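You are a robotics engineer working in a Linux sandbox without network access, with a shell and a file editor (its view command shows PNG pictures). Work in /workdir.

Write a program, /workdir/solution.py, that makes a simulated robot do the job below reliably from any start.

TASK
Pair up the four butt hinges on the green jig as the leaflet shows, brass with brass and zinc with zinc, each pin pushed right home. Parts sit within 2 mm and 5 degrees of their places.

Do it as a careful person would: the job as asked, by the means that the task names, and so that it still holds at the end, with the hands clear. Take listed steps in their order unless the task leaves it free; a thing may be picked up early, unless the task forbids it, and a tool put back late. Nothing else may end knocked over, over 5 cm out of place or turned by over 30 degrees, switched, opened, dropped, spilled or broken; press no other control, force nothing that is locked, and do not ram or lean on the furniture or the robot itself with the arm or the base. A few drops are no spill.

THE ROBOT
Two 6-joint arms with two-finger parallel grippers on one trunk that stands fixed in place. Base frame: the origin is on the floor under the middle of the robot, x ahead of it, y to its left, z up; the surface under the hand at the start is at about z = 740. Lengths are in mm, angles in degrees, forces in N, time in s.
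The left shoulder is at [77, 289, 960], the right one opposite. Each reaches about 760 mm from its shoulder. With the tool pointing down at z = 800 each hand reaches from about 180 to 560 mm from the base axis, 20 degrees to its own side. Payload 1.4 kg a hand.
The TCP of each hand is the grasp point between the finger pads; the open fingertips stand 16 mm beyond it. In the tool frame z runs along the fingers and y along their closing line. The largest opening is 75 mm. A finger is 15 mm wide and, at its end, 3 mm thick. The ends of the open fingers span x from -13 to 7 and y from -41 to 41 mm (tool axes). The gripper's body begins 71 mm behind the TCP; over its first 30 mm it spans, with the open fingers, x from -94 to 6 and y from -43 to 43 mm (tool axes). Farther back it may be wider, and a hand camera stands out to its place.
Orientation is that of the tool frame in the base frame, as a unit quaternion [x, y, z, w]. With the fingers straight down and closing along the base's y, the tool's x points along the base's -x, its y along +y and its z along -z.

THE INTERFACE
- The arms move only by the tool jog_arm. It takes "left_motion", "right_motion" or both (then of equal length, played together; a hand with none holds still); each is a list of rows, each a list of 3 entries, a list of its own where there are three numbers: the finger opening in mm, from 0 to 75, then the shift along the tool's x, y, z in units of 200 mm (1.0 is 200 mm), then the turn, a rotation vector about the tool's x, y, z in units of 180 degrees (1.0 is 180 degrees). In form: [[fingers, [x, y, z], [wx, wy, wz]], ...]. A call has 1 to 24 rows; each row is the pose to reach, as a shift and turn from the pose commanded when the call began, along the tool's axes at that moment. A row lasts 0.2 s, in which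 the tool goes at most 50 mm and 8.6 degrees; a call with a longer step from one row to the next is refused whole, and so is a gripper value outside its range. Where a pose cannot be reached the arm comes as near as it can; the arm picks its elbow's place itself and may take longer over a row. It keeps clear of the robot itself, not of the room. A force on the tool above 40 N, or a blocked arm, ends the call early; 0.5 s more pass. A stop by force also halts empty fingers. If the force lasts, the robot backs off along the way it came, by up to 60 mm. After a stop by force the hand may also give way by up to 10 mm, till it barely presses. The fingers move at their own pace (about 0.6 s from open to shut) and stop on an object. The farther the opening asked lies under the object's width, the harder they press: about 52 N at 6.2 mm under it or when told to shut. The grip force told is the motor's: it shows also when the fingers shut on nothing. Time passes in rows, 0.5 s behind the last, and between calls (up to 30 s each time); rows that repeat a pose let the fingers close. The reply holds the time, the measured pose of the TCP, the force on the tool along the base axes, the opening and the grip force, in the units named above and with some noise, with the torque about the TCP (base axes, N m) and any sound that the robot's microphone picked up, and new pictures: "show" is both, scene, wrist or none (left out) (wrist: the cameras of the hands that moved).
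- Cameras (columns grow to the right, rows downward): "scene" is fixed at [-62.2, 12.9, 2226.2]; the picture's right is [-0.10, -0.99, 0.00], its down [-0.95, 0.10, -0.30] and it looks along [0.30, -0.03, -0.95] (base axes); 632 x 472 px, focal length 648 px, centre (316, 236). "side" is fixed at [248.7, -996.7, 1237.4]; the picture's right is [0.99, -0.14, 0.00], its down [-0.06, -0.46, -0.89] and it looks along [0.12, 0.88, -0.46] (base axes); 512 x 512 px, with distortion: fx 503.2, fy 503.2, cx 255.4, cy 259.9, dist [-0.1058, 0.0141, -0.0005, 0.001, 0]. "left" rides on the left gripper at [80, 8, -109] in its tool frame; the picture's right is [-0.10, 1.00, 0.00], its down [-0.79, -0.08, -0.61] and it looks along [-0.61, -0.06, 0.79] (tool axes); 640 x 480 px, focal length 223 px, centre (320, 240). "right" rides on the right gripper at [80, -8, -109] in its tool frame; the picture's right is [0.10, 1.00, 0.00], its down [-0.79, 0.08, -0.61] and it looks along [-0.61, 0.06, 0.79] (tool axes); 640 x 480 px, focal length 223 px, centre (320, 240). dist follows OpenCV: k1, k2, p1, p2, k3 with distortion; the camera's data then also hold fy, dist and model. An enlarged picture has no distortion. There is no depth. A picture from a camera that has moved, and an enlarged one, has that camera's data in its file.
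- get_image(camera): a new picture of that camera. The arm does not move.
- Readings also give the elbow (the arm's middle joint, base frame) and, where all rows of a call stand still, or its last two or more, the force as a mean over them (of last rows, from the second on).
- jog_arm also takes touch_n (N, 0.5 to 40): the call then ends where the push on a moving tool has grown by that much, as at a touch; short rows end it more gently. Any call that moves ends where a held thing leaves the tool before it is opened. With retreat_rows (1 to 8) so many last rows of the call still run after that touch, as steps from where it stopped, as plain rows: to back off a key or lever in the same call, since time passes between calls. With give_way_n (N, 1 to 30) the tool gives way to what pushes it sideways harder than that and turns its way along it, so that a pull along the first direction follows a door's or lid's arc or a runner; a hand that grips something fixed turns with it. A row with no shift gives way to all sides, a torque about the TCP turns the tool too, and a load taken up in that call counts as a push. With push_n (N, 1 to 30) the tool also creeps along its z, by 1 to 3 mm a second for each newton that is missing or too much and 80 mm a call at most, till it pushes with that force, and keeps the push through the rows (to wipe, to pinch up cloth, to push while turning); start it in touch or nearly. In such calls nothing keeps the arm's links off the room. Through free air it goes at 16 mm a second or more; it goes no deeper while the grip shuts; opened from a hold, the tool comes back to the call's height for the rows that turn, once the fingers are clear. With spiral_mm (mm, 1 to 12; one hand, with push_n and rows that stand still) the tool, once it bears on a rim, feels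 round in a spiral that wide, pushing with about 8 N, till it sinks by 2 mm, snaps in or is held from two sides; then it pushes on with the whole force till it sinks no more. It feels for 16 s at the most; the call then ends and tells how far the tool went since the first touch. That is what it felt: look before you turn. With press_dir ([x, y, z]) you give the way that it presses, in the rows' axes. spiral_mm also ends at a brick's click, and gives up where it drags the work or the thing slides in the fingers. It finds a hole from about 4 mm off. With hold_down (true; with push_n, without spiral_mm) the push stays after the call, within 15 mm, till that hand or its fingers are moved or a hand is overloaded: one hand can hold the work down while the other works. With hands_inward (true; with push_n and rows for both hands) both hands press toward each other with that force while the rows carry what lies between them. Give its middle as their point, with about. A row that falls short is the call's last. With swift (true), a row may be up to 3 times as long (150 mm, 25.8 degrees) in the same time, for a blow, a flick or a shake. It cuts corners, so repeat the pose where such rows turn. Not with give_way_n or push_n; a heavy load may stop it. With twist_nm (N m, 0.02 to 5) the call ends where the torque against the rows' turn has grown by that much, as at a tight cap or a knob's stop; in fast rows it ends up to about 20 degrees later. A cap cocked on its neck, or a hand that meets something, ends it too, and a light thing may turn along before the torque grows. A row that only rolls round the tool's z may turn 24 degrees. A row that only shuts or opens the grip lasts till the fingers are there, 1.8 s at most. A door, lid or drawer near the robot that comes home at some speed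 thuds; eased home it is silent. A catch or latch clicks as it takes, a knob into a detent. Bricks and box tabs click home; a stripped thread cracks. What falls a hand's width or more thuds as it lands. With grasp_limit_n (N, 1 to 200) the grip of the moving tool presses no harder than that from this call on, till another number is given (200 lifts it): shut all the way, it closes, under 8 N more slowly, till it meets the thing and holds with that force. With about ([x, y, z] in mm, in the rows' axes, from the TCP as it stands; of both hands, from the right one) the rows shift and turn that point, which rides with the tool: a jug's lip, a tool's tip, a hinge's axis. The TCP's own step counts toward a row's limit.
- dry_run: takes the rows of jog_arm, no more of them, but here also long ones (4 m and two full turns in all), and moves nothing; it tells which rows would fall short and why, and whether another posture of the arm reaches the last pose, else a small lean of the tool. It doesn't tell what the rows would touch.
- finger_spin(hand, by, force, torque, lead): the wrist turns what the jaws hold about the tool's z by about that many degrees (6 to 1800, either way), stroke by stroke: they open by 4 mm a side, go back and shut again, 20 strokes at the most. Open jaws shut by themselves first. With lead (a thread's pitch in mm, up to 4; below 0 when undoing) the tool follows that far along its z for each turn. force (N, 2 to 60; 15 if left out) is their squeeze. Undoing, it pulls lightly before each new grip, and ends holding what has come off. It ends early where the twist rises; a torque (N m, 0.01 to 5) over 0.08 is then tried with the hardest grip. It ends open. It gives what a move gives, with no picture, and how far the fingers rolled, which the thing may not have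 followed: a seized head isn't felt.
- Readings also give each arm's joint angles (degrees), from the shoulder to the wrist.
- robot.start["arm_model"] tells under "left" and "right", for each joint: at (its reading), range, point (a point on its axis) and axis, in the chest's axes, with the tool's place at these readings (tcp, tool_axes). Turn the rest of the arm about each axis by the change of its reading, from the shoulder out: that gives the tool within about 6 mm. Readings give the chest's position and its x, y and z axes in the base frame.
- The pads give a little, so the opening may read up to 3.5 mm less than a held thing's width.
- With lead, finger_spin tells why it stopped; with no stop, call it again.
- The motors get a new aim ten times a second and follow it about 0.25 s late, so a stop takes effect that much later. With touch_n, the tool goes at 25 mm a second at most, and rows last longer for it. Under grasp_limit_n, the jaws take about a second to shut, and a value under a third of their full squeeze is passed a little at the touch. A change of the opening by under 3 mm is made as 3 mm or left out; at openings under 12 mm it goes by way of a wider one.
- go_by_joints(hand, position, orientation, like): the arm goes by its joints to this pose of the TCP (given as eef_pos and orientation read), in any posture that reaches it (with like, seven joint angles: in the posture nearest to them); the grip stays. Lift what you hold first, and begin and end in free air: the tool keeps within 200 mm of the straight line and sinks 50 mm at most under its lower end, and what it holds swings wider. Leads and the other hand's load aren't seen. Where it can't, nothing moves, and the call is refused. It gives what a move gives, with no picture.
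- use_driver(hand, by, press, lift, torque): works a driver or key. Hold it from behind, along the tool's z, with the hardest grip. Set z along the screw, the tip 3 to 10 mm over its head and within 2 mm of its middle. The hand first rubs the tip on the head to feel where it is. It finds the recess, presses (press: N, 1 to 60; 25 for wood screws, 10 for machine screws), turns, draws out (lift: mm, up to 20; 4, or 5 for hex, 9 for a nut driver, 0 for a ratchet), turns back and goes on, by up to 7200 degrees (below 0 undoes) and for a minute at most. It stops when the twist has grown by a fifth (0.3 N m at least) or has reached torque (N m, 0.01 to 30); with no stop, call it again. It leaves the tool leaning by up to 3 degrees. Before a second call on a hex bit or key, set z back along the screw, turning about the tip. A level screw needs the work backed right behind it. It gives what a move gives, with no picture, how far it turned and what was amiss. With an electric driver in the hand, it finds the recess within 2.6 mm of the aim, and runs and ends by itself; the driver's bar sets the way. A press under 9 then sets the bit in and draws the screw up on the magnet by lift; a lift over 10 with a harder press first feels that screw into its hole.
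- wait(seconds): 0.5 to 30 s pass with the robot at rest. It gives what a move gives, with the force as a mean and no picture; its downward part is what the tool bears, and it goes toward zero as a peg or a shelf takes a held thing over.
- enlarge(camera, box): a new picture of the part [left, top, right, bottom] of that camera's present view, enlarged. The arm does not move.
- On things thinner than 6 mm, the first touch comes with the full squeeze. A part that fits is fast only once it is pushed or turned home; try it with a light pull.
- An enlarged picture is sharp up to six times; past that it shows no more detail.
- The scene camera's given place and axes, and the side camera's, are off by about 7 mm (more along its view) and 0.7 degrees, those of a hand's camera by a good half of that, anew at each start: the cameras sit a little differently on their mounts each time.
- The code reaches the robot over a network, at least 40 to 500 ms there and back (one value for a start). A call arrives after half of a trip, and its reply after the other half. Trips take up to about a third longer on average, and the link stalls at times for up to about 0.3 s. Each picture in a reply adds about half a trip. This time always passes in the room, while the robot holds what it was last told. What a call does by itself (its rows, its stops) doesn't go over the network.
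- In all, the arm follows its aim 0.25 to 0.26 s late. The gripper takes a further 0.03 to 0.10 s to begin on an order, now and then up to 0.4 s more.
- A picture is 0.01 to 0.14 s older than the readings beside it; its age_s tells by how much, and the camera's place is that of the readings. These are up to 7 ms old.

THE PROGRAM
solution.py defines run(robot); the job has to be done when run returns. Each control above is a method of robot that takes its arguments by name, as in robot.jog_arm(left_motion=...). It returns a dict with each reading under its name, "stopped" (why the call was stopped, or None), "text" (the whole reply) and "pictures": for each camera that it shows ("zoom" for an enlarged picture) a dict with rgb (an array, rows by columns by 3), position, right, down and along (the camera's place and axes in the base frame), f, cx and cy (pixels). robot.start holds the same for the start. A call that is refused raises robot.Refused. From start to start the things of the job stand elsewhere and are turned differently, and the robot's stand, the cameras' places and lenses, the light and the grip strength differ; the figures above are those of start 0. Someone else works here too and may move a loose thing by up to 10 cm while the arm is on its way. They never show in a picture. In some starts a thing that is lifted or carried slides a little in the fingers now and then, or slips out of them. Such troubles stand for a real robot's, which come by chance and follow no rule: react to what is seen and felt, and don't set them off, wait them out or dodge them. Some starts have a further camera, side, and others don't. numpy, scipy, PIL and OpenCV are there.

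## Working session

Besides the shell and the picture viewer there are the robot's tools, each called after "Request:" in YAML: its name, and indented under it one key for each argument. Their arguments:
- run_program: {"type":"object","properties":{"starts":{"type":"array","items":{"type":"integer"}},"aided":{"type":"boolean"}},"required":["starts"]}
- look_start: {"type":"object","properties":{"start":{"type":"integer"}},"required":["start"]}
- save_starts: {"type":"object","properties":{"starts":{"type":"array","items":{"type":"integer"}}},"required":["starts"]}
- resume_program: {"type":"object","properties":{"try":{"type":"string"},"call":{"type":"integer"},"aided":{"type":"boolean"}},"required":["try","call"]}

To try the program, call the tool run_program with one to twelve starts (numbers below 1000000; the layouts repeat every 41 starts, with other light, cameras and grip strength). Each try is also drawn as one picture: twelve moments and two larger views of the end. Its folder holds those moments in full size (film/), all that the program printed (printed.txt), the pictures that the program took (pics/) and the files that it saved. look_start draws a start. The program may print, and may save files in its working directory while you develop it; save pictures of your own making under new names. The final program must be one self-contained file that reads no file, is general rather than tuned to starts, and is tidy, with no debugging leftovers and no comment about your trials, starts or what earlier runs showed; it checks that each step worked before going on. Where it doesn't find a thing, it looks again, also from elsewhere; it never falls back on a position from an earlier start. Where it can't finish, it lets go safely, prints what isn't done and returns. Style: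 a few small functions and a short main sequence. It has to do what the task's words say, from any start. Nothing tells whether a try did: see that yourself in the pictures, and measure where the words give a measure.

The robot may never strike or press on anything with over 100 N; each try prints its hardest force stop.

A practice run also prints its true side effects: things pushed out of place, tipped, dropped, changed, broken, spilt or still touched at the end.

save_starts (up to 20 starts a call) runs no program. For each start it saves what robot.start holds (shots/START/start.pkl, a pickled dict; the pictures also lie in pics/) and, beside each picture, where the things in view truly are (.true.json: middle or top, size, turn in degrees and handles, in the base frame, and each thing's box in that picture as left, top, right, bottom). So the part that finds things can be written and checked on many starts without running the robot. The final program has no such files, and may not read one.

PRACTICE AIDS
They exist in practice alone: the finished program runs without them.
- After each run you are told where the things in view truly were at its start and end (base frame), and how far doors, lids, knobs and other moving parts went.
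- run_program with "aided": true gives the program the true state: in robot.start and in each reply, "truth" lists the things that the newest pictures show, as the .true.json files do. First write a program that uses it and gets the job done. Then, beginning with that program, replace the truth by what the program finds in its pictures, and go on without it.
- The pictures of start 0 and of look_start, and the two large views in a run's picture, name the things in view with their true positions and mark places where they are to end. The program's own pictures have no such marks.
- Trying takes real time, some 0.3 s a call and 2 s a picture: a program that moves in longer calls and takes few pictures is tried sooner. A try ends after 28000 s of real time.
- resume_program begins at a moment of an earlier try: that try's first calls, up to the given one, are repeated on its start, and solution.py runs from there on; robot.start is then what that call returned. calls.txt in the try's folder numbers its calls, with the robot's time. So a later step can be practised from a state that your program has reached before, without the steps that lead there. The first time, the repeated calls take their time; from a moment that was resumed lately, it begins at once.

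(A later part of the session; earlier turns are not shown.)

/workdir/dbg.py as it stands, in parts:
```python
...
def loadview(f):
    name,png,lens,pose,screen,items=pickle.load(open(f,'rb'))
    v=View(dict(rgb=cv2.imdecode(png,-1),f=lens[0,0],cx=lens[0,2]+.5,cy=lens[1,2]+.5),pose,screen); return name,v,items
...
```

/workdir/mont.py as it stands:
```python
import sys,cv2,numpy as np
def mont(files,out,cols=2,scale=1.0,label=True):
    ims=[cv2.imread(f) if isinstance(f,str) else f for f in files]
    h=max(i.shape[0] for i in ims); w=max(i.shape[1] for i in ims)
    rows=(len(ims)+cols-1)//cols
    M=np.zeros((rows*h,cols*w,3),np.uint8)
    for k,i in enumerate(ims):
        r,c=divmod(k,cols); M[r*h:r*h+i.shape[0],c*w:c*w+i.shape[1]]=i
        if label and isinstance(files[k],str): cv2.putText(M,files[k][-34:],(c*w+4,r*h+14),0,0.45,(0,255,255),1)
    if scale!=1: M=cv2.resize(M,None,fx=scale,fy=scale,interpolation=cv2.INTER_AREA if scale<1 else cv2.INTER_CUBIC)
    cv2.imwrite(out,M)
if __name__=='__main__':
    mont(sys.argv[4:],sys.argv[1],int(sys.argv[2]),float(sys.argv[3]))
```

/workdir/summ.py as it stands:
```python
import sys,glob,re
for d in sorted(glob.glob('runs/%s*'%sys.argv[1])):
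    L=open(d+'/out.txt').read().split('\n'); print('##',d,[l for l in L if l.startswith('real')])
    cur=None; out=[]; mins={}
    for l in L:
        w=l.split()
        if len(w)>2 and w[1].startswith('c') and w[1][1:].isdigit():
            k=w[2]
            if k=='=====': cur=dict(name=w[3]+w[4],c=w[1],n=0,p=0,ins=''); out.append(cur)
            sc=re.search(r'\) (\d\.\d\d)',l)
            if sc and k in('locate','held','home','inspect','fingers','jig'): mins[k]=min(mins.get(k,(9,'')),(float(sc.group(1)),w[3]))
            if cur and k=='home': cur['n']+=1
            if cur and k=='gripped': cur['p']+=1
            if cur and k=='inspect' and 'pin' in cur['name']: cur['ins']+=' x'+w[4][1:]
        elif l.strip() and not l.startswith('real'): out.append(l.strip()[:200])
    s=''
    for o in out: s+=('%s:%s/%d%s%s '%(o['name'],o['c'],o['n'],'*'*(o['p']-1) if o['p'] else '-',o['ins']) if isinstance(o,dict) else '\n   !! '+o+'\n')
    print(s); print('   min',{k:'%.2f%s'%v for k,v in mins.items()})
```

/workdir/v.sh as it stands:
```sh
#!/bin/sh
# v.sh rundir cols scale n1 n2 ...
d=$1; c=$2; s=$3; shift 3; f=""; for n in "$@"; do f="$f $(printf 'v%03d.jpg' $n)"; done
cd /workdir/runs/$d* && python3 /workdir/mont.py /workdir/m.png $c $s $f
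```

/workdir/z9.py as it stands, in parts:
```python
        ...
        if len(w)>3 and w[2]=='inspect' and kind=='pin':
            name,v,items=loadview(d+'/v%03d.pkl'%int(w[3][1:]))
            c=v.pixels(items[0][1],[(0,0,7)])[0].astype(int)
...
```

```bash
cd /workdir; python3 summ.py 018 | grep -v '^$' | tr -s ' ' | sed 's/!! FAKE SLIP at/SLIP/; s/!! station [0-9], [a-z]* [a-z-]*\( leaf\)\?://' | tr '\n' ' ' | sed 's/ \(two\|one\|pin\)\([0-3]\):/\n\1\2:/g' | cut -c1-200
```

```text
## runs/018_start1 ['real 2261.959609746933']
two0:c15/0   SLIP [506.6, 208.1, 826.5]   fake slip
two0:c30/13
two1:c71/0   SLIP [496.4, 127.2, 826.0]   fake slip
two1:c86/6
two2:c112/0-    it is not where it was
two2:c120/0   SLIP [363.9, -253.4, 818.7]   fake slip
two2:c137/10
two3:c174/0   SLIP [599.9, -430.3, 842.6]   it is not in the fingers
two3:c192/8
one0:c225/0   SLIP [317.5, 313.5, 804.4]   fake slip
one0:c243/13
one1:c286/0   SLIP [304.5, 474.7, 820.3]   fake slip
one1:c301/5*
one2:c343/0   SLIP [424.6, -42.1, 830.9]   fake slip
one2:c358/35*    it does not go onto its pegs
one2:c472/8
one3:c506/0   SLIP [443.5, -72.4, 835.4]   fake slip
one3:c525/35*    it does not go onto its pegs
one3:c645/9
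pin0:c680/0   SLIP [341.3, 208.7, 784.4]   it is not in the fingers
pin0:c698/6 x-0.6
pin1:c728/0   SLIP [341.1, 139.0, 819.3]   fake slip
pin1:c754/6 x-0.4
pin2:c784/0   SLIP [351.0, 5.4, 796.7]   it is not in the fingers
pin2:c803/0-    it is not where it was
pin2:c820/0-    there is no way to grasp it
pin2:c824/6 x-1.2    it is not at its station
pin2:c855/0-    there is no way to grasp it
pin2:c859/0-    there is no way to grasp it
pin3:c866/0-    there is no way to grasp it
pin3:c872/0-    there is no way to grasp it
pin3:c879/0-    there is no way to grasp it
pin3:c886/0-    there is no way to grasp it
pin3:c893/0-    there is no way to grasp it
pin3:c900/0-    there is no way to grasp it  !! Not done: the zinc pin of station 3  !! Not done: the zinc pin of station 4  min {'fingers': '0.81#3', 'jig': '0.65#2', 'locate': '0.27#65', 'held': '0.
two0:c18/0   SLIP [462.2, 58.0, 813.5]   it is not in the fingers
two0:c37/4
two1:c60/0   SLIP [436.5, 283.3, 834.0]   it is not in the fingers
two1:c79/4
two2:c104/0   SLIP [369.4, -391.6, 816.1]   it is not in the fingers
two2:c117/4
two3:c140/0   SLIP [453.2, -341.0, 833.6]   fake slip
two3:c156/4
one0:c179/0   SLIP [443.5, 59.5, 834.6]   it is not in the fingers
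one0:c198/6
one1:c225/0   SLIP [278.4, 266.4, 823.2]   fake slip
one1:c241/4
one2:c267/0   SLIP [347.8, -194.1, 823.4]   fake slip
one2:c283/9
one3:c317/0   SLIP [431.8, -257.2, 820.2]   it is not in the fingers
one3:c334/15
pin0:c383/0   SLIP [343.1, 89.0, 824.9]   fake slip
pin0:c399/0-    there is no way to grasp it
pin0:c403/6 x-0.7
pin1:c433/0-    there is no way to grasp it
pin1:c441/0-    there is no way to grasp it
pin1:c450/0-    there is no way to grasp it
pin1:c459/0-    there is no way to grasp it
pin1:c468/0-    there is no way to grasp it
pin1:c477/0-    there is no way to grasp it
pin2:c486/0   SLIP [500.6, -370.8, 802.3]   it is not in the fingers
pin2:c499/0-    there is no way to grasp it
pin2:c503/6 x-0.4
pin3:c533/0-    it is not where it was
pin3:c540/0-    there is no way to grasp it
pin3:c544/0-    there is no way to grasp it
pin3:c551/0-    there is no way to grasp it
pin3:c558/0-    there is no way to grasp it
pin3:c565/0-    there is no way to grasp it  !! Not done: the brass pin of station 2  !! Not done: the zinc pin of station 4  min {'fingers': '0.82#1', 'jig': '0.63#2', 'locate': '0.46#286', 'held': '
```

View /workdir/runs/018_start1/film/11_1883s.png

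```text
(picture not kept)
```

```bash
cd /workdir && awk '/c803 =====/,/c872 =====/' runs/018_start1/out.txt | grep -v -e ' held ' -e survey | cut -c1-230 | head -50; echo; awk '/c399 =====/,/c403 =====/' runs/018_start3/out.txt | grep -v survey | cut -c1-250;  awk '/c499 =====/,/c503 =====/' runs/018_start3/out.txt | grep -v survey | cut -c1-250; awk '/c533 =====/,/c544 =====/' runs/018_start3/out.txt | grep -v survey | cut -c1-250
```

```text
1671 c803 =====  pin 2
1671 c805 parts #463 [(445.9 -106.2 780.0|y-1.1 p0.1 r-0.1) 0.52 zinc] [(448.8 90.0 780.0|y2.0 p0.3 r0.0) 0.49 zinc] [(433.9 10.3 746.0|y-164.9 p0.8 r-0.2) 0.45 zinc]
1671 c805 plan  [0.00 (-12.6 0.0 11.5|y180.0 p15.0 r180.0) None]
1682 c807 locate #464 (459.7 -110.3 750.7|y-0.6 p-37.5 r-0.4) 0.56 15
1682 c807 plan  [162.97 (-12.0 0.0 10.5|y180.0 p0.0 r180.0) None]
1689 c810 locate #465 (458.5 -128.3 763.3|y-1.8 p-63.6 r0.8) 0.53 15
1689 c810 plan  [220.76 (-12.1 0.0 11.0|y180.0 p5.0 r180.0) None]
1697 c814 locate #466 (457.9 -105.6 788.9|y-0.7 p-30.6 r0.1) 0.53 15
1697 c814 plan  [0.00 (-12.6 0.0 11.5|y180.0 p15.0 r180.0) None]
1705 c817 locate #467 (454.9 -110.7 764.8|y-1.6 p-55.0 r1.0) 0.46 15
station 3, zinc pin: it is not where it was
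1716 c820 =====  pin 2
1716 c822 parts #469 [(525.8 -107.6 780.0|y179.4 p5.8 r0.0) 0.62 zinc] [(527.2 -56.0 780.0|y179.7 p4.3 r-0.0) 0.56 zinc]
station 3, zinc pin: there is no way to grasp it
1724 c824 =====  pin 2
1724 c826 parts #471 [(68.9 -482.2 746.0|y-86.1 p-16.4 r-1.3) 0.44 zinc] [(69.1 -633.0 746.0|y88.3 p3.2 r-0.3) 0.41 zinc]
1724 c826 parts #472
1724 c827 parts #473 [(515.4 -320.3 766.0|y-1.8 p0.0 r0.0) 0.56 zinc]
1724 c827 plan  [0.00 (-12.6 0.0 11.5|y180.0 p15.0 r180.0) None]
1735 c829 locate #474 (519.0 -319.7 765.5|y-2.2 p0.8 r-0.0) 0.88 1
1738 c831 locate #475 (519.6 -318.3 765.2|y-2.0 p0.7 r0.0) 0.87 1
1740 c832 down  (0.4 0.4 -0.5|y0.4 p0.4 r0.1)
1742 c833 gripped  12.60 (0.0 0.4 -0.2|y0.4 p0.4 r0.1)
1752 c839 home #478 (-89.2 0.9 -2.3|y0.1 p0.0 r-0.6) 0.58 (489.0 52.1 771.6|y-0.7 p-0.3 r0.2)
1758 c841 home #480 (-80.0 0.3 -0.1|y-0.1 p0.1 r0.2) 0.59 (488.5 52.0 771.3|y-0.7 p-0.2 r0.2)
1763 c843 home #482 (-61.9 -1.2 -0.0|y0.3 p-0.1 r0.1) 0.60 (488.4 52.5 771.3|y-0.8 p-0.2 r0.2)
1767 c845 home #483 (-42.3 -0.5 0.0|y0.3 p-0.1 r-0.0) 0.62 (488.2 52.7 771.4|y-0.9 p-0.2 r0.2)
1771 c847 home #484 (-20.9 -0.5 -0.2|y0.3 p-0.3 r-0.0) 0.64 (488.0 52.8 771.6|y-0.9 p-0.2 r0.1)
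1781 c852 home #485 (1.1 -1.9 -0.9|y-0.2 p0.0 r-0.1) 0.64 (486.8 55.0 772.6|y-0.7 p-0.2 r0.2)
1781 c852 inspect #486 (-1.2 -0.1 -0.0|y-0.0 p-0.0 r-0.0) 0.32
station 3, zinc pin: it is not at its station
1793 c855 =====  pin 2
1793 c857 parts #488 [(525.2 104.8 779.8|y179.3 p2.8 r14.1) 0.67 brass] [(521.7 -107.4 780.0|y179.4 p3.2 r-0.1) 0.56 zinc]
station 3, zinc pin: there is no way to grasp it
1801 c859 =====  pin 2
1801 c861 parts #490 [(66.2 -645.7 746.0|y89.8 p2.2 r-0.1) 0.42 zinc] [(69.4 -482.2 746.2|y-87.4 p-15.0 r-0.7) 0.39 zinc] [(71.4 -565.6 746.0|y89.5 p0.3 r0.0) 0.36 zinc]
1801 c861 parts #491
1801 c862 parts #492 [(591.0 -240.0 766.0|y178.3 p-0.0 r-0.0) 0.42 zinc]
1801 c863 parts #493
1801 c864 parts #494 [(521.6 -157.2 780.1|y179.8 p1.2 r19.8) 0.52 zinc] [(536.5 -258.7 746.0|y-90.7 p9.5 r-4.0) 0.45 brass]
station 3, zinc pin: there is no way to grasp it
1813 c866 =====  pin 3
1813 c867 parts #496
1813 c868 parts #497 [(590.9 -239.9 766.0|y178.4 p-0.0 r-0.0) 0.34 zinc]
1813 c869 parts #498 [(248.3 -159.4 746.0|y179.6 p-8.5 r0.3) 0.48 zinc]
1813 c870 parts #499 [(525.5 -157.2 779.9|y-179.7 p5.3 r14.4) 0.59 zinc] [(536.6 -258.7 746.0|y-90.8 p9.5 r1.6) 0.45 brass]
station 4, zinc pin: there is no way to grasp it
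1823 c872 =====  pin 3

 927 c399 =====  pin 0
 927 c401 parts #193 [(368.2 95.2 746.0|y-171.2 p-0.9 r9.3) 0.58 brass]
station 1, brass pin: there is no way to grasp it
 938 c403 =====  pin 0
1168 c499 =====  pin 2
1168 c501 parts #264 [(478.3 -261.1 780.0|y179.8 p-3.0 r0.3) 0.56 zinc]
station 3, zinc pin: there is no way to grasp it
1180 c503 =====  pin 2
1255 c533 =====  pin 3
1255 c534 parts #283
1255 c535 parts #284 [(569.9 -369.3 766.0|y174.2 p-0.0 r0.0) 0.42 brass]
1255 c536 parts #285 [(399.2 -257.5 780.0|y-0.5 p4.0 r0.1) 0.51 zinc]
1255 c536 plan  [0.00 (-12.6 0.0 11.5|y180.0 p15.0 r180.0) None]
1270 c538 locate #286 (402.7 -261.6 762.3|y1.8 p-26.3 r-1.0) 0.46 15
station 4, zinc pin: it is not where it was
1280 c540 =====  pin 3
1280 c542 parts #288 [(474.4 -150.5 780.0|y-179.3 p-4.5 r-0.1) 0.67 zinc] [(478.2 -257.4 779.7|y179.7 p-3.4 r-0.3) 0.55 zinc]
station 4, zinc pin: there is no way to grasp it
1291 c544 =====  pin 3
```

```bash
cd /workdir && awk '/c343 =====/,/c506 =====/' runs/018_start1/out.txt | grep -v -e ' held ' -e survey -e down | cut -c1-150 | sed -n '1,32p;50,70p'
```

```text
 700 c343 =====  one 2
 700 c344 parts #184 [(298.8 -130.6 740.0|y18.7 p0.0 r0.0) 0.83 zinc] [(304.5 -372.6 740.0|y115.3 p0.0 r-0.0) 0.75 zinc]
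 700 c344 plan  [1.99 (-2.3 -1.4 20.4|y178.9 p9.9 r173.9) None]
 712 c347 locate #185 (302.6 -130.6 738.4|y18.5 p0.3 r-0.1) 0.81 1
 715 c349 locate #186 (303.0 -130.1 738.8|y18.5 p0.2 r-0.1) 0.83 1
 718 c351 gripped  13.30 (1.2 -0.1 -1.6|y0.1 p0.3 r0.3)
   FAKE SLIP at [424.6, -42.1, 830.9]
station 3, zinc one-knuckle leaf: fake slip
 735 c358 =====  one 2
 735 c360 parts #189 [(509.8 -109.1 774.0|y178.9 p0.8 r5.5) 0.48 zinc] [(459.0 -2.3 774.0|y179.4 p-4.1 r2.8) 0.47 zinc] [(510.6 -3.2 774.0|y179.0 p0.2
 735 c360 parts #190 [(304.5 -372.6 740.0|y115.3 p0.0 r-0.0) 0.75 zinc]
 735 c360 plan  [3.42 (3.4 -0.0 19.8|y-0.0 p15.0 r180.0) (305.3 -354.5 740.0|y60.0 p0.0 r0.0)]
 750 c363 locate #191 (306.6 -378.9 738.9|y115.2 p0.6 r1.0) 0.87 1
 754 c365 locate #192 (306.9 -378.4 739.1|y115.2 p0.5 r0.8) 0.85 1
 757 c367 gripped  13.30 (2.2 -0.8 -2.0|y-0.1 p0.2 r0.3)
 770 c375 plan  [0.17 (-4.6 0.0 19.9|y180.0 p20.0 r180.0) None]
 780 c379 locate #195 (302.0 -354.6 738.2|y59.9 p0.5 r1.1) 0.86 1
 783 c381 locate #196 (302.1 -353.0 737.9|y60.1 p0.8 r1.0) 0.86 1
 786 c383 gripped  13.30 (-0.7 -1.3 -1.2|y0.2 p-0.2 r0.1)
 799 c389 home #199 (2.8 -3.3 23.5|y-0.2 p0.4 r-0.5) 0.66 (486.2 56.6 772.4|y-0.7 p-0.4 r-0.0)
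 802 c391 home #201 (0.1 0.1 17.7|y0.2 p0.1 r0.1) 0.66 (486.3 56.8 772.4|y-0.7 p-0.5 r0.1)
 806 c393 home #203 (0.0 -1.1 4.9|y-0.1 p0.1 r-0.0) 0.64 (485.9 56.9 772.0|y-0.7 p-0.4 r0.1)
 812 c396 home #205 (-1.0 -0.7 24.6|y-0.2 p0.3 r-0.3) 0.64 (486.3 56.7 772.4|y-0.8 p-0.5 r0.1)
 815 c398 home #207 (-0.9 0.1 16.6|y0.0 p0.4 r0.2) 0.64 (486.1 56.8 772.2|y-0.7 p-0.4 r0.0)
 818 c400 home #209 (1.2 1.1 20.2|y-0.0 p-0.6 r-0.3) 0.64 (486.3 56.8 772.5|y-0.7 p-0.4 r0.1)
 822 c402 home #211 (-0.1 -0.4 17.1|y0.1 p0.4 r0.5) 0.65 (486.3 56.8 772.6|y-0.7 p-0.4 r0.1)
 824 c404 home #213 (-0.1 -0.4 4.7|y0.0 p-0.5 r-0.2) 0.63 (485.6 57.0 771.8|y-0.7 p-0.2 r0.1)
 831 c407 home #215 (-0.8 0.8 25.4|y-0.3 p0.2 r-0.1) 0.65 (486.1 56.7 772.7|y-0.7 p-0.4 r0.1)
 834 c409 home #217 (-0.3 -0.6 18.6|y0.2 p-0.2 r-0.3) 0.65 (486.2 56.6 772.4|y-0.7 p-0.3 r0.1)
 837 c411 home #219 (-1.6 -0.5 14.6|y0.2 p0.4 r-0.1) 0.65 (485.6 57.2 771.5|y-0.7 p-0.2 r0.1)
 842 c414 home #221 (-1.1 1.2 21.9|y-0.0 p0.2 r-0.1) 0.66 (486.0 56.6 772.3|y-0.7 p-0.4 r-0.0)
 846 c416 home #223 (0.2 -1.3 19.2|y-0.0 p0.2 r0.2) 0.66 (486.2 56.5 772.3|y-0.8 p-0.3 r0.0)
 909 c455 home #259 (1.0 0.9 20.4|y-0.1 p-0.4 r-0.1) 0.67 (486.3 56.6 772.5|y-0.7 p-0.4 r0.2)
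 912 c457 home #261 (-1.5 0.1 15.1|y-0.1 p0.1 r0.0) 0.66 (486.1 56.6 772.3|y-0.8 p-0.2 r-0.0)
 915 c459 home #263 (1.0 0.2 19.8|y0.3 p-0.2 r-0.1) 0.67 (486.1 56.8 772.8|y-0.7 p-0.3 r0.1)
 919 c461 home #265 (-0.3 -0.0 19.3|y-0.0 p0.2 r0.1) 0.68 (485.9 56.5 772.5|y-0.8 p-0.4 r0.0)
 922 c463 home #267 (0.4 -0.3 3.1|y-0.3 p-0.2 r-0.4) 0.67 (485.9 56.6 772.3|y-0.7 p-0.1 r0.2)
station 3, zinc one-knuckle leaf: it does not go onto its pegs
 946 c472 =====  one 2
 946 c474 parts #269 [(300.1 -348.5 740.0|y60.0 p0.7 r2.4) 0.68 zinc]
 946 c474 plan  [0.17 (-4.6 0.0 19.9|y180.0 p20.0 r180.0) None]
 959 c477 locate #270 (304.2 -351.5 737.7|y60.3 p0.6 r1.1) 0.86 1
 962 c479 locate #271 (304.3 -351.1 737.9|y60.3 p0.9 r0.9) 0.87 1
 966 c481 gripped  13.30 (-0.3 -0.9 -1.5|y0.7 p-0.2 r0.2)
 979 c487 home #274 (-0.5 -2.5 25.2|y-0.1 p0.4 r-0.2) 0.67 (486.4 56.8 772.3|y-0.7 p-0.4 r0.1)
 982 c489 home #276 (0.2 -0.4 17.7|y0.2 p0.1 r0.1) 0.66 (486.0 56.9 772.1|y-0.7 p-0.3 r0.1)
 986 c491 home #278 (0.5 0.1 14.3|y-0.1 p-0.8 r-0.1) 0.67 (485.9 56.8 771.3|y-0.8 p-0.3 r0.1)
 991 c494 home #280 (-0.3 1.1 23.0|y-0.1 p-0.1 r-0.3) 0.67 (486.2 56.7 772.3|y-0.8 p-0.4 r0.1)
 994 c496 home #282 (0.1 -1.3 17.3|y-0.1 p-0.1 r0.0) 0.68 (486.2 56.5 772.2|y-0.8 p-0.4 r0.1)
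 997 c498 home #284 (0.3 -0.3 18.0|y0.2 p0.1 r0.1) 0.67 (486.2 56.7 772.2|y-0.8 p-0.4 r-0.0)
1000 c500 home #286 (0.0 -0.3 -0.0|y0.0 p-0.1 r0.2) 0.67 (485.9 56.8 772.2|y-0.7 p-0.2 r0.1)
1004 c503 home #287 (-0.5 0.0 -1.0|y0.1 p0.3 r-0.0) 0.69 (486.5 56.7 773.2|y-0.7 p-0.5 r0.1)
1004 c503 inspect #288 (0.0 -0.3 0.0|y0.1 p-0.2 r0.5) 0.73
```

```bash
cd /workdir && sh v.sh 018_start1 3 0.8 189 203 288 463 486 469
```

```text
(no output)
```

View /workdir/m.png

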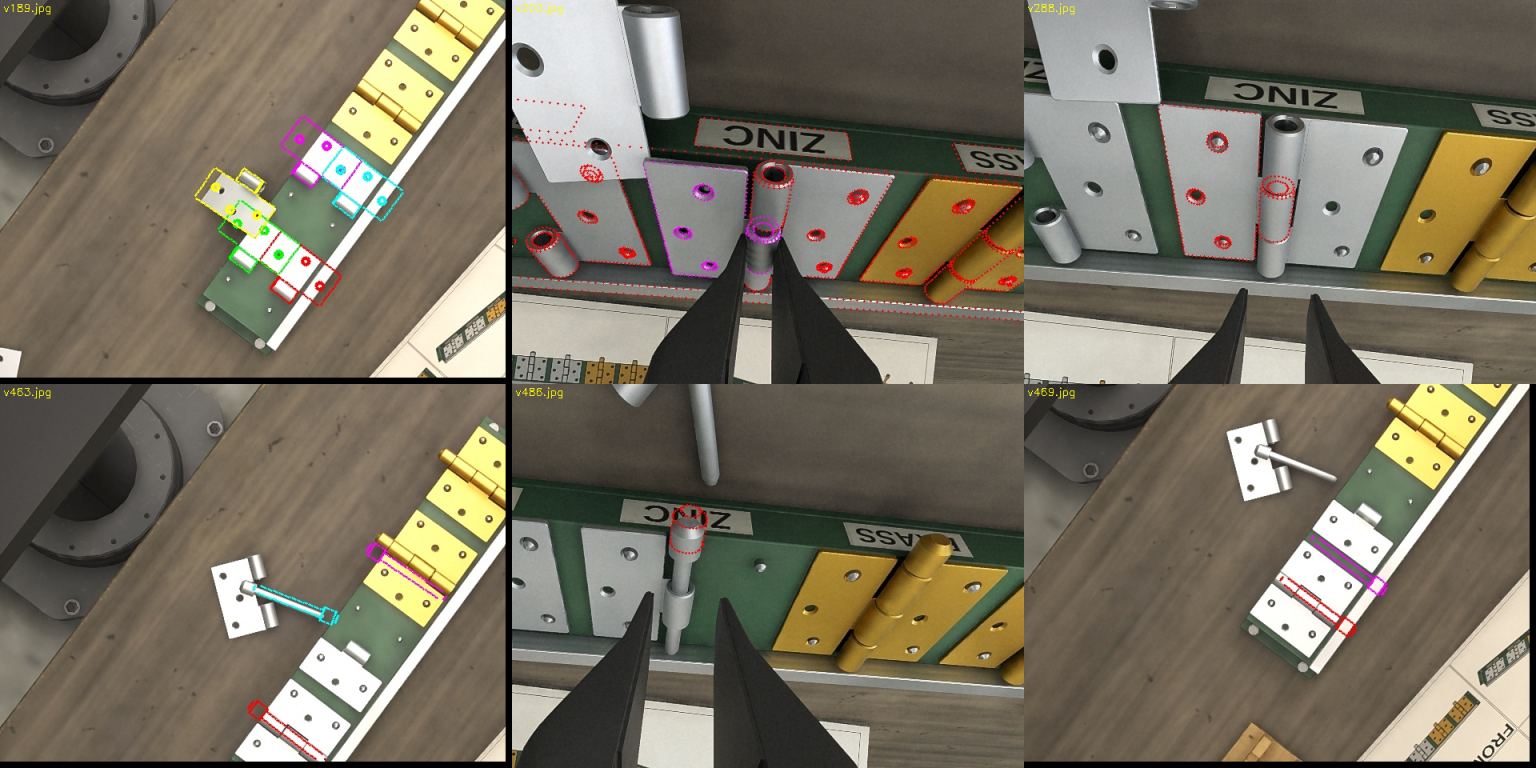

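```bash
cd /workdir && awk '/c506 =====/,/c680 =====/' runs/018_start1/out.txt | grep -v -e ' held ' -e survey -e down | cut -c1-170 | sed -n '1,26p;52,80p'
```

```text
1012 c506 =====  one 3
1012 c507 parts #290 [(407.9 -39.5 740.0|y3.5 p-0.0 r0.0) 0.51 zinc]
1012 c507 plan  [0.00 (-3.4 0.0 19.8|y180.0 p15.0 r180.0) None]
1025 c511 locate #291 (413.9 -36.0 757.6|y2.4 p-23.0 r-1.0) 0.73 1
1025 c511 plan  [0.00 (-3.4 0.0 19.8|y180.0 p15.0 r180.0) None]
1030 c514 locate #292 (413.6 -34.7 760.2|y2.5 p-25.9 r-0.9) 0.80 1
1032 c516 locate #293 (412.7 -34.7 760.2|y2.4 p-25.7 r-0.9) 0.84 1
1036 c518 gripped  13.30 (2.0 -2.8 -1.4|y-0.4 p0.4 r0.3)
   FAKE SLIP at [443.5, -72.4, 835.4]
station 4, zinc one-knuckle leaf: fake slip
1052 c525 =====  one 3
1052 c527 parts #296 [(509.9 -109.2 774.0|y179.2 p0.2 r4.8) 0.49 zinc] [(484.5 -57.3 774.0|y179.2 p-0.9 r8.6) 0.35 zinc]
1052 c527 parts #297
1052 c528 parts #298
1052 c529 parts #299 [(562.2 -284.9 740.0|y87.3 p9.5 r9.5) 0.48 brass]
1052 c530 parts #300 [(593.3 -285.9 740.3|y-90.8 p-9.5 r27.5) 0.38 brass] [(669.8 -192.0 740.1|y-97.5 p-4.0 r-12.7) 0.36 zinc] [(691.6 -191.1 739.9|y-14.6 p-11.7 r3.5) 0.
1052 c531 parts #301
1052 c532 parts #302 [(459.0 -2.2 774.0|y179.6 p-2.9 r3.1) 0.50 zinc] [(509.9 -109.2 774.0|y179.2 p0.4 r4.4) 0.48 zinc] [(485.9 48.6 773.9|y179.5 p-2.9 r5.1) 0.34 zinc]
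1052 c532 plan  [4.04 (3.4 -0.0 19.8|y-0.0 p15.0 r180.0) (398.8 -13.6 740.0|y-40.0 p0.0 r0.0)]
1078 c535 locate #303 (458.8 2.5 772.2|y179.6 p-0.2 r0.7) 0.56 15
1085 c537 locate #304 (458.2 2.9 773.0|y179.2 p0.7 r1.2) 0.53 15
1094 c539 gripped  13.30 (1.2 -0.2 -0.7|y-0.1 p0.2 r0.3)
1111 c548 plan  [0.00 (-3.4 0.0 19.8|y180.0 p15.0 r180.0) None]
1121 c552 locate #307 (390.9 -19.5 740.2|y-39.6 p-0.7 r-0.8) 0.59 15
1129 c554 locate #308 (390.8 -19.3 740.7|y-39.6 p-0.4 r-0.9) 0.60 15
1137 c556 gripped  13.30 (1.4 -2.1 -1.6|y-0.1 p0.3 r0.1)
1280 c617 home #361 (-1.4 -0.6 16.1|y-0.0 p1.5 r-0.1) 0.58 (488.1 55.2 769.5|y-0.8 p-0.2 r-0.3)
1286 c619 home #363 (0.8 1.2 20.5|y-0.1 p-1.1 r-0.2) 0.58 (488.8 55.4 769.7|y-0.8 p-0.3 r-0.1)
1291 c621 home #365 (-0.5 -1.7 17.8|y-0.1 p0.1 r0.1) 0.58 (488.3 55.2 769.7|y-0.7 p-0.4 r-0.2)
1296 c623 home #367 (1.0 0.4 18.7|y0.3 p-0.2 r0.2) 0.58 (488.2 55.2 769.6|y-0.7 p-0.3 r-0.2)
1302 c625 home #369 (-1.1 -0.5 15.7|y-0.4 p1.2 r-0.3) 0.58 (488.4 54.7 770.0|y-0.8 p-0.3 r-0.1)
1306 c627 home #371 (-1.1 -0.3 14.4|y-0.3 p-0.2 r-0.3) 0.59 (487.7 55.3 769.1|y-0.6 p-0.3 r-0.2)
1313 c630 home #373 (0.2 0.1 25.7|y0.1 p-0.1 r0.0) 0.56 (488.3 55.3 769.6|y-0.7 p-0.4 r-0.2)
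1318 c632 home #375 (-0.4 0.9 15.0|y-0.2 p1.1 r-0.4) 0.58 (488.7 55.2 770.1|y-0.8 p-0.4 r-0.1)
1323 c634 home #377 (-0.7 -0.8 17.5|y0.2 p-0.8 r0.1) 0.58 (488.5 55.3 770.1|y-0.8 p-0.3 r-0.2)
1328 c636 home #379 (-1.2 -0.8 14.4|y0.2 p-0.2 r0.0) 0.59 (488.0 55.8 769.2|y-0.7 p-0.1 r0.0)
station 4, zinc one-knuckle leaf: it does not go onto its pegs
1351 c645 =====  one 3
1351 c647 parts #381 [(401.9 -65.5 740.0|y-26.3 p0.7 r2.0) 0.72 zinc] [(389.9 -24.2 740.0|y-39.2 p1.4 r-2.7) 0.49 zinc] [(483.3 -108.4 774.0|y178.6 p2.6 r9.6) 0.38 zinc]
1351 c647 plan  [0.00 (-3.4 0.0 19.8|y180.0 p15.0 r180.0) None]
1366 c651 locate #382 (403.7 -63.4 739.9|y-26.1 p-0.4 r-0.2) 0.81 1
1369 c653 locate #383 (403.3 -63.0 740.3|y-26.1 p-0.4 r-0.4) 0.82 1
1372 c655 gripped  13.30 (-0.2 -0.8 -1.6|y-0.1 p0.1 r0.1)
1380 c660 home #386 (-2.1 0.4 22.8|y0.1 p0.8 r0.4) 0.67 (488.9 55.2 769.8|y-0.9 p-0.4 r-0.2)
1383 c662 home #388 (0.9 1.2 18.5|y0.1 p-0.1 r0.1) 0.67 (488.2 55.4 769.3|y-0.8 p-0.4 r-0.4)
1386 c664 home #390 (-0.4 -1.0 17.2|y-0.1 p0.2 r-0.0) 0.66 (488.3 55.4 770.0|y-0.8 p-0.4 r-0.3)
1389 c666 home #392 (-1.3 -1.4 14.6|y-0.1 p0.8 r-0.2) 0.66 (487.9 55.4 768.5|y-0.7 p-0.3 r-0.3)
1394 c669 home #394 (0.9 -0.1 23.7|y0.2 p-0.2 r-0.1) 0.67 (488.3 55.3 769.6|y-0.8 p-0.4 r-0.3)
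1397 c671 home #396 (-2.2 -0.4 16.7|y-0.0 p0.2 r-0.2) 0.67 (488.4 55.4 770.3|y-0.7 p-0.5 r-0.2)
1400 c673 home #398 (0.4 0.3 20.0|y0.2 p-0.2 r0.3) 0.68 (488.4 55.3 769.8|y-0.8 p-0.4 r-0.3)
1404 c675 home #400 (-0.1 -0.4 0.5|y-0.2 p-0.1 r-0.3) 0.63 (487.9 55.4 769.3|y-0.7 p-0.3 r-0.1)
1408 c678 home #401 (-0.5 0.5 -1.0|y0.2 p0.2 r-0.1) 0.67 (488.9 54.9 770.6|y-0.8 p-0.5 r-0.0)
1408 c678 inspect #402 (0.2 -0.3 0.1|y-0.2 p0.1 r0.1) 0.71
1415 c680 =====  pin 0
```

```bash
cd /workdir
cat > z10.py <<'E'
from dbg import *
from mont import mont
def cases():
    for d in ('runs/018_start1','runs/018_start3'):
        part=None; want=False
        for l in open(d+'/out.txt'):
            w=l.split()
            if 'FAKE' in l: want=True; pos=json.loads(l[l.index('['):])
            if len(w)<4: continue
            if w[2]=='=====' and (w[3],w[4])!=part: part=(w[3],w[4]); ref=None
            if w[2]=='survey' and ref is None: ref=w[3]
            if w[2]=='parts' and want: want=False; yield d,part,loadview(d+'/v%03d.pkl'%int(ref[1:]))[1],loadview(d+'/v%03d.pkl'%int(w[3][1:]))[1],pos
def news(self,before):
    to_here=self.lens@inv(before.lens); zoom=to_here[0,0]
    then=cv2.warpPerspective(before.image,to_here,self.rgb.shape[1::-1],borderMode=cv2.BORDER_REPLICATE)
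    now,then=cv2.GaussianBlur(self.image,(0,0),2.2*zoom),cv2.GaussianBlur(then,(0,0),2.0*zoom)
    return norm(now-then*np.median(now/then),axis=2)
if __name__=='__main__':
    ims=[]
    for d,part,a,b,pos in cases():
        D=news(b,a); im=b.rgb[...,::-1].copy()
        for t,c in((8,(255,0,0)),(16,(0,0,255))):
            cv2.drawContours(im,cv2.findContours((D>t).astype(np.uint8),cv2.RETR_LIST,cv2.CHAIN_APPROX_NONE)[0],-1,c,2)
        cv2.putText(im,d[-1]+part[0]+part[1],(5,40),0,1.3,(0,255,255),2); ims.append(im)
    print(len(ims)); mont(ims,'m.png',5,.48)
E
python3 z10.py
```

```text
21
```

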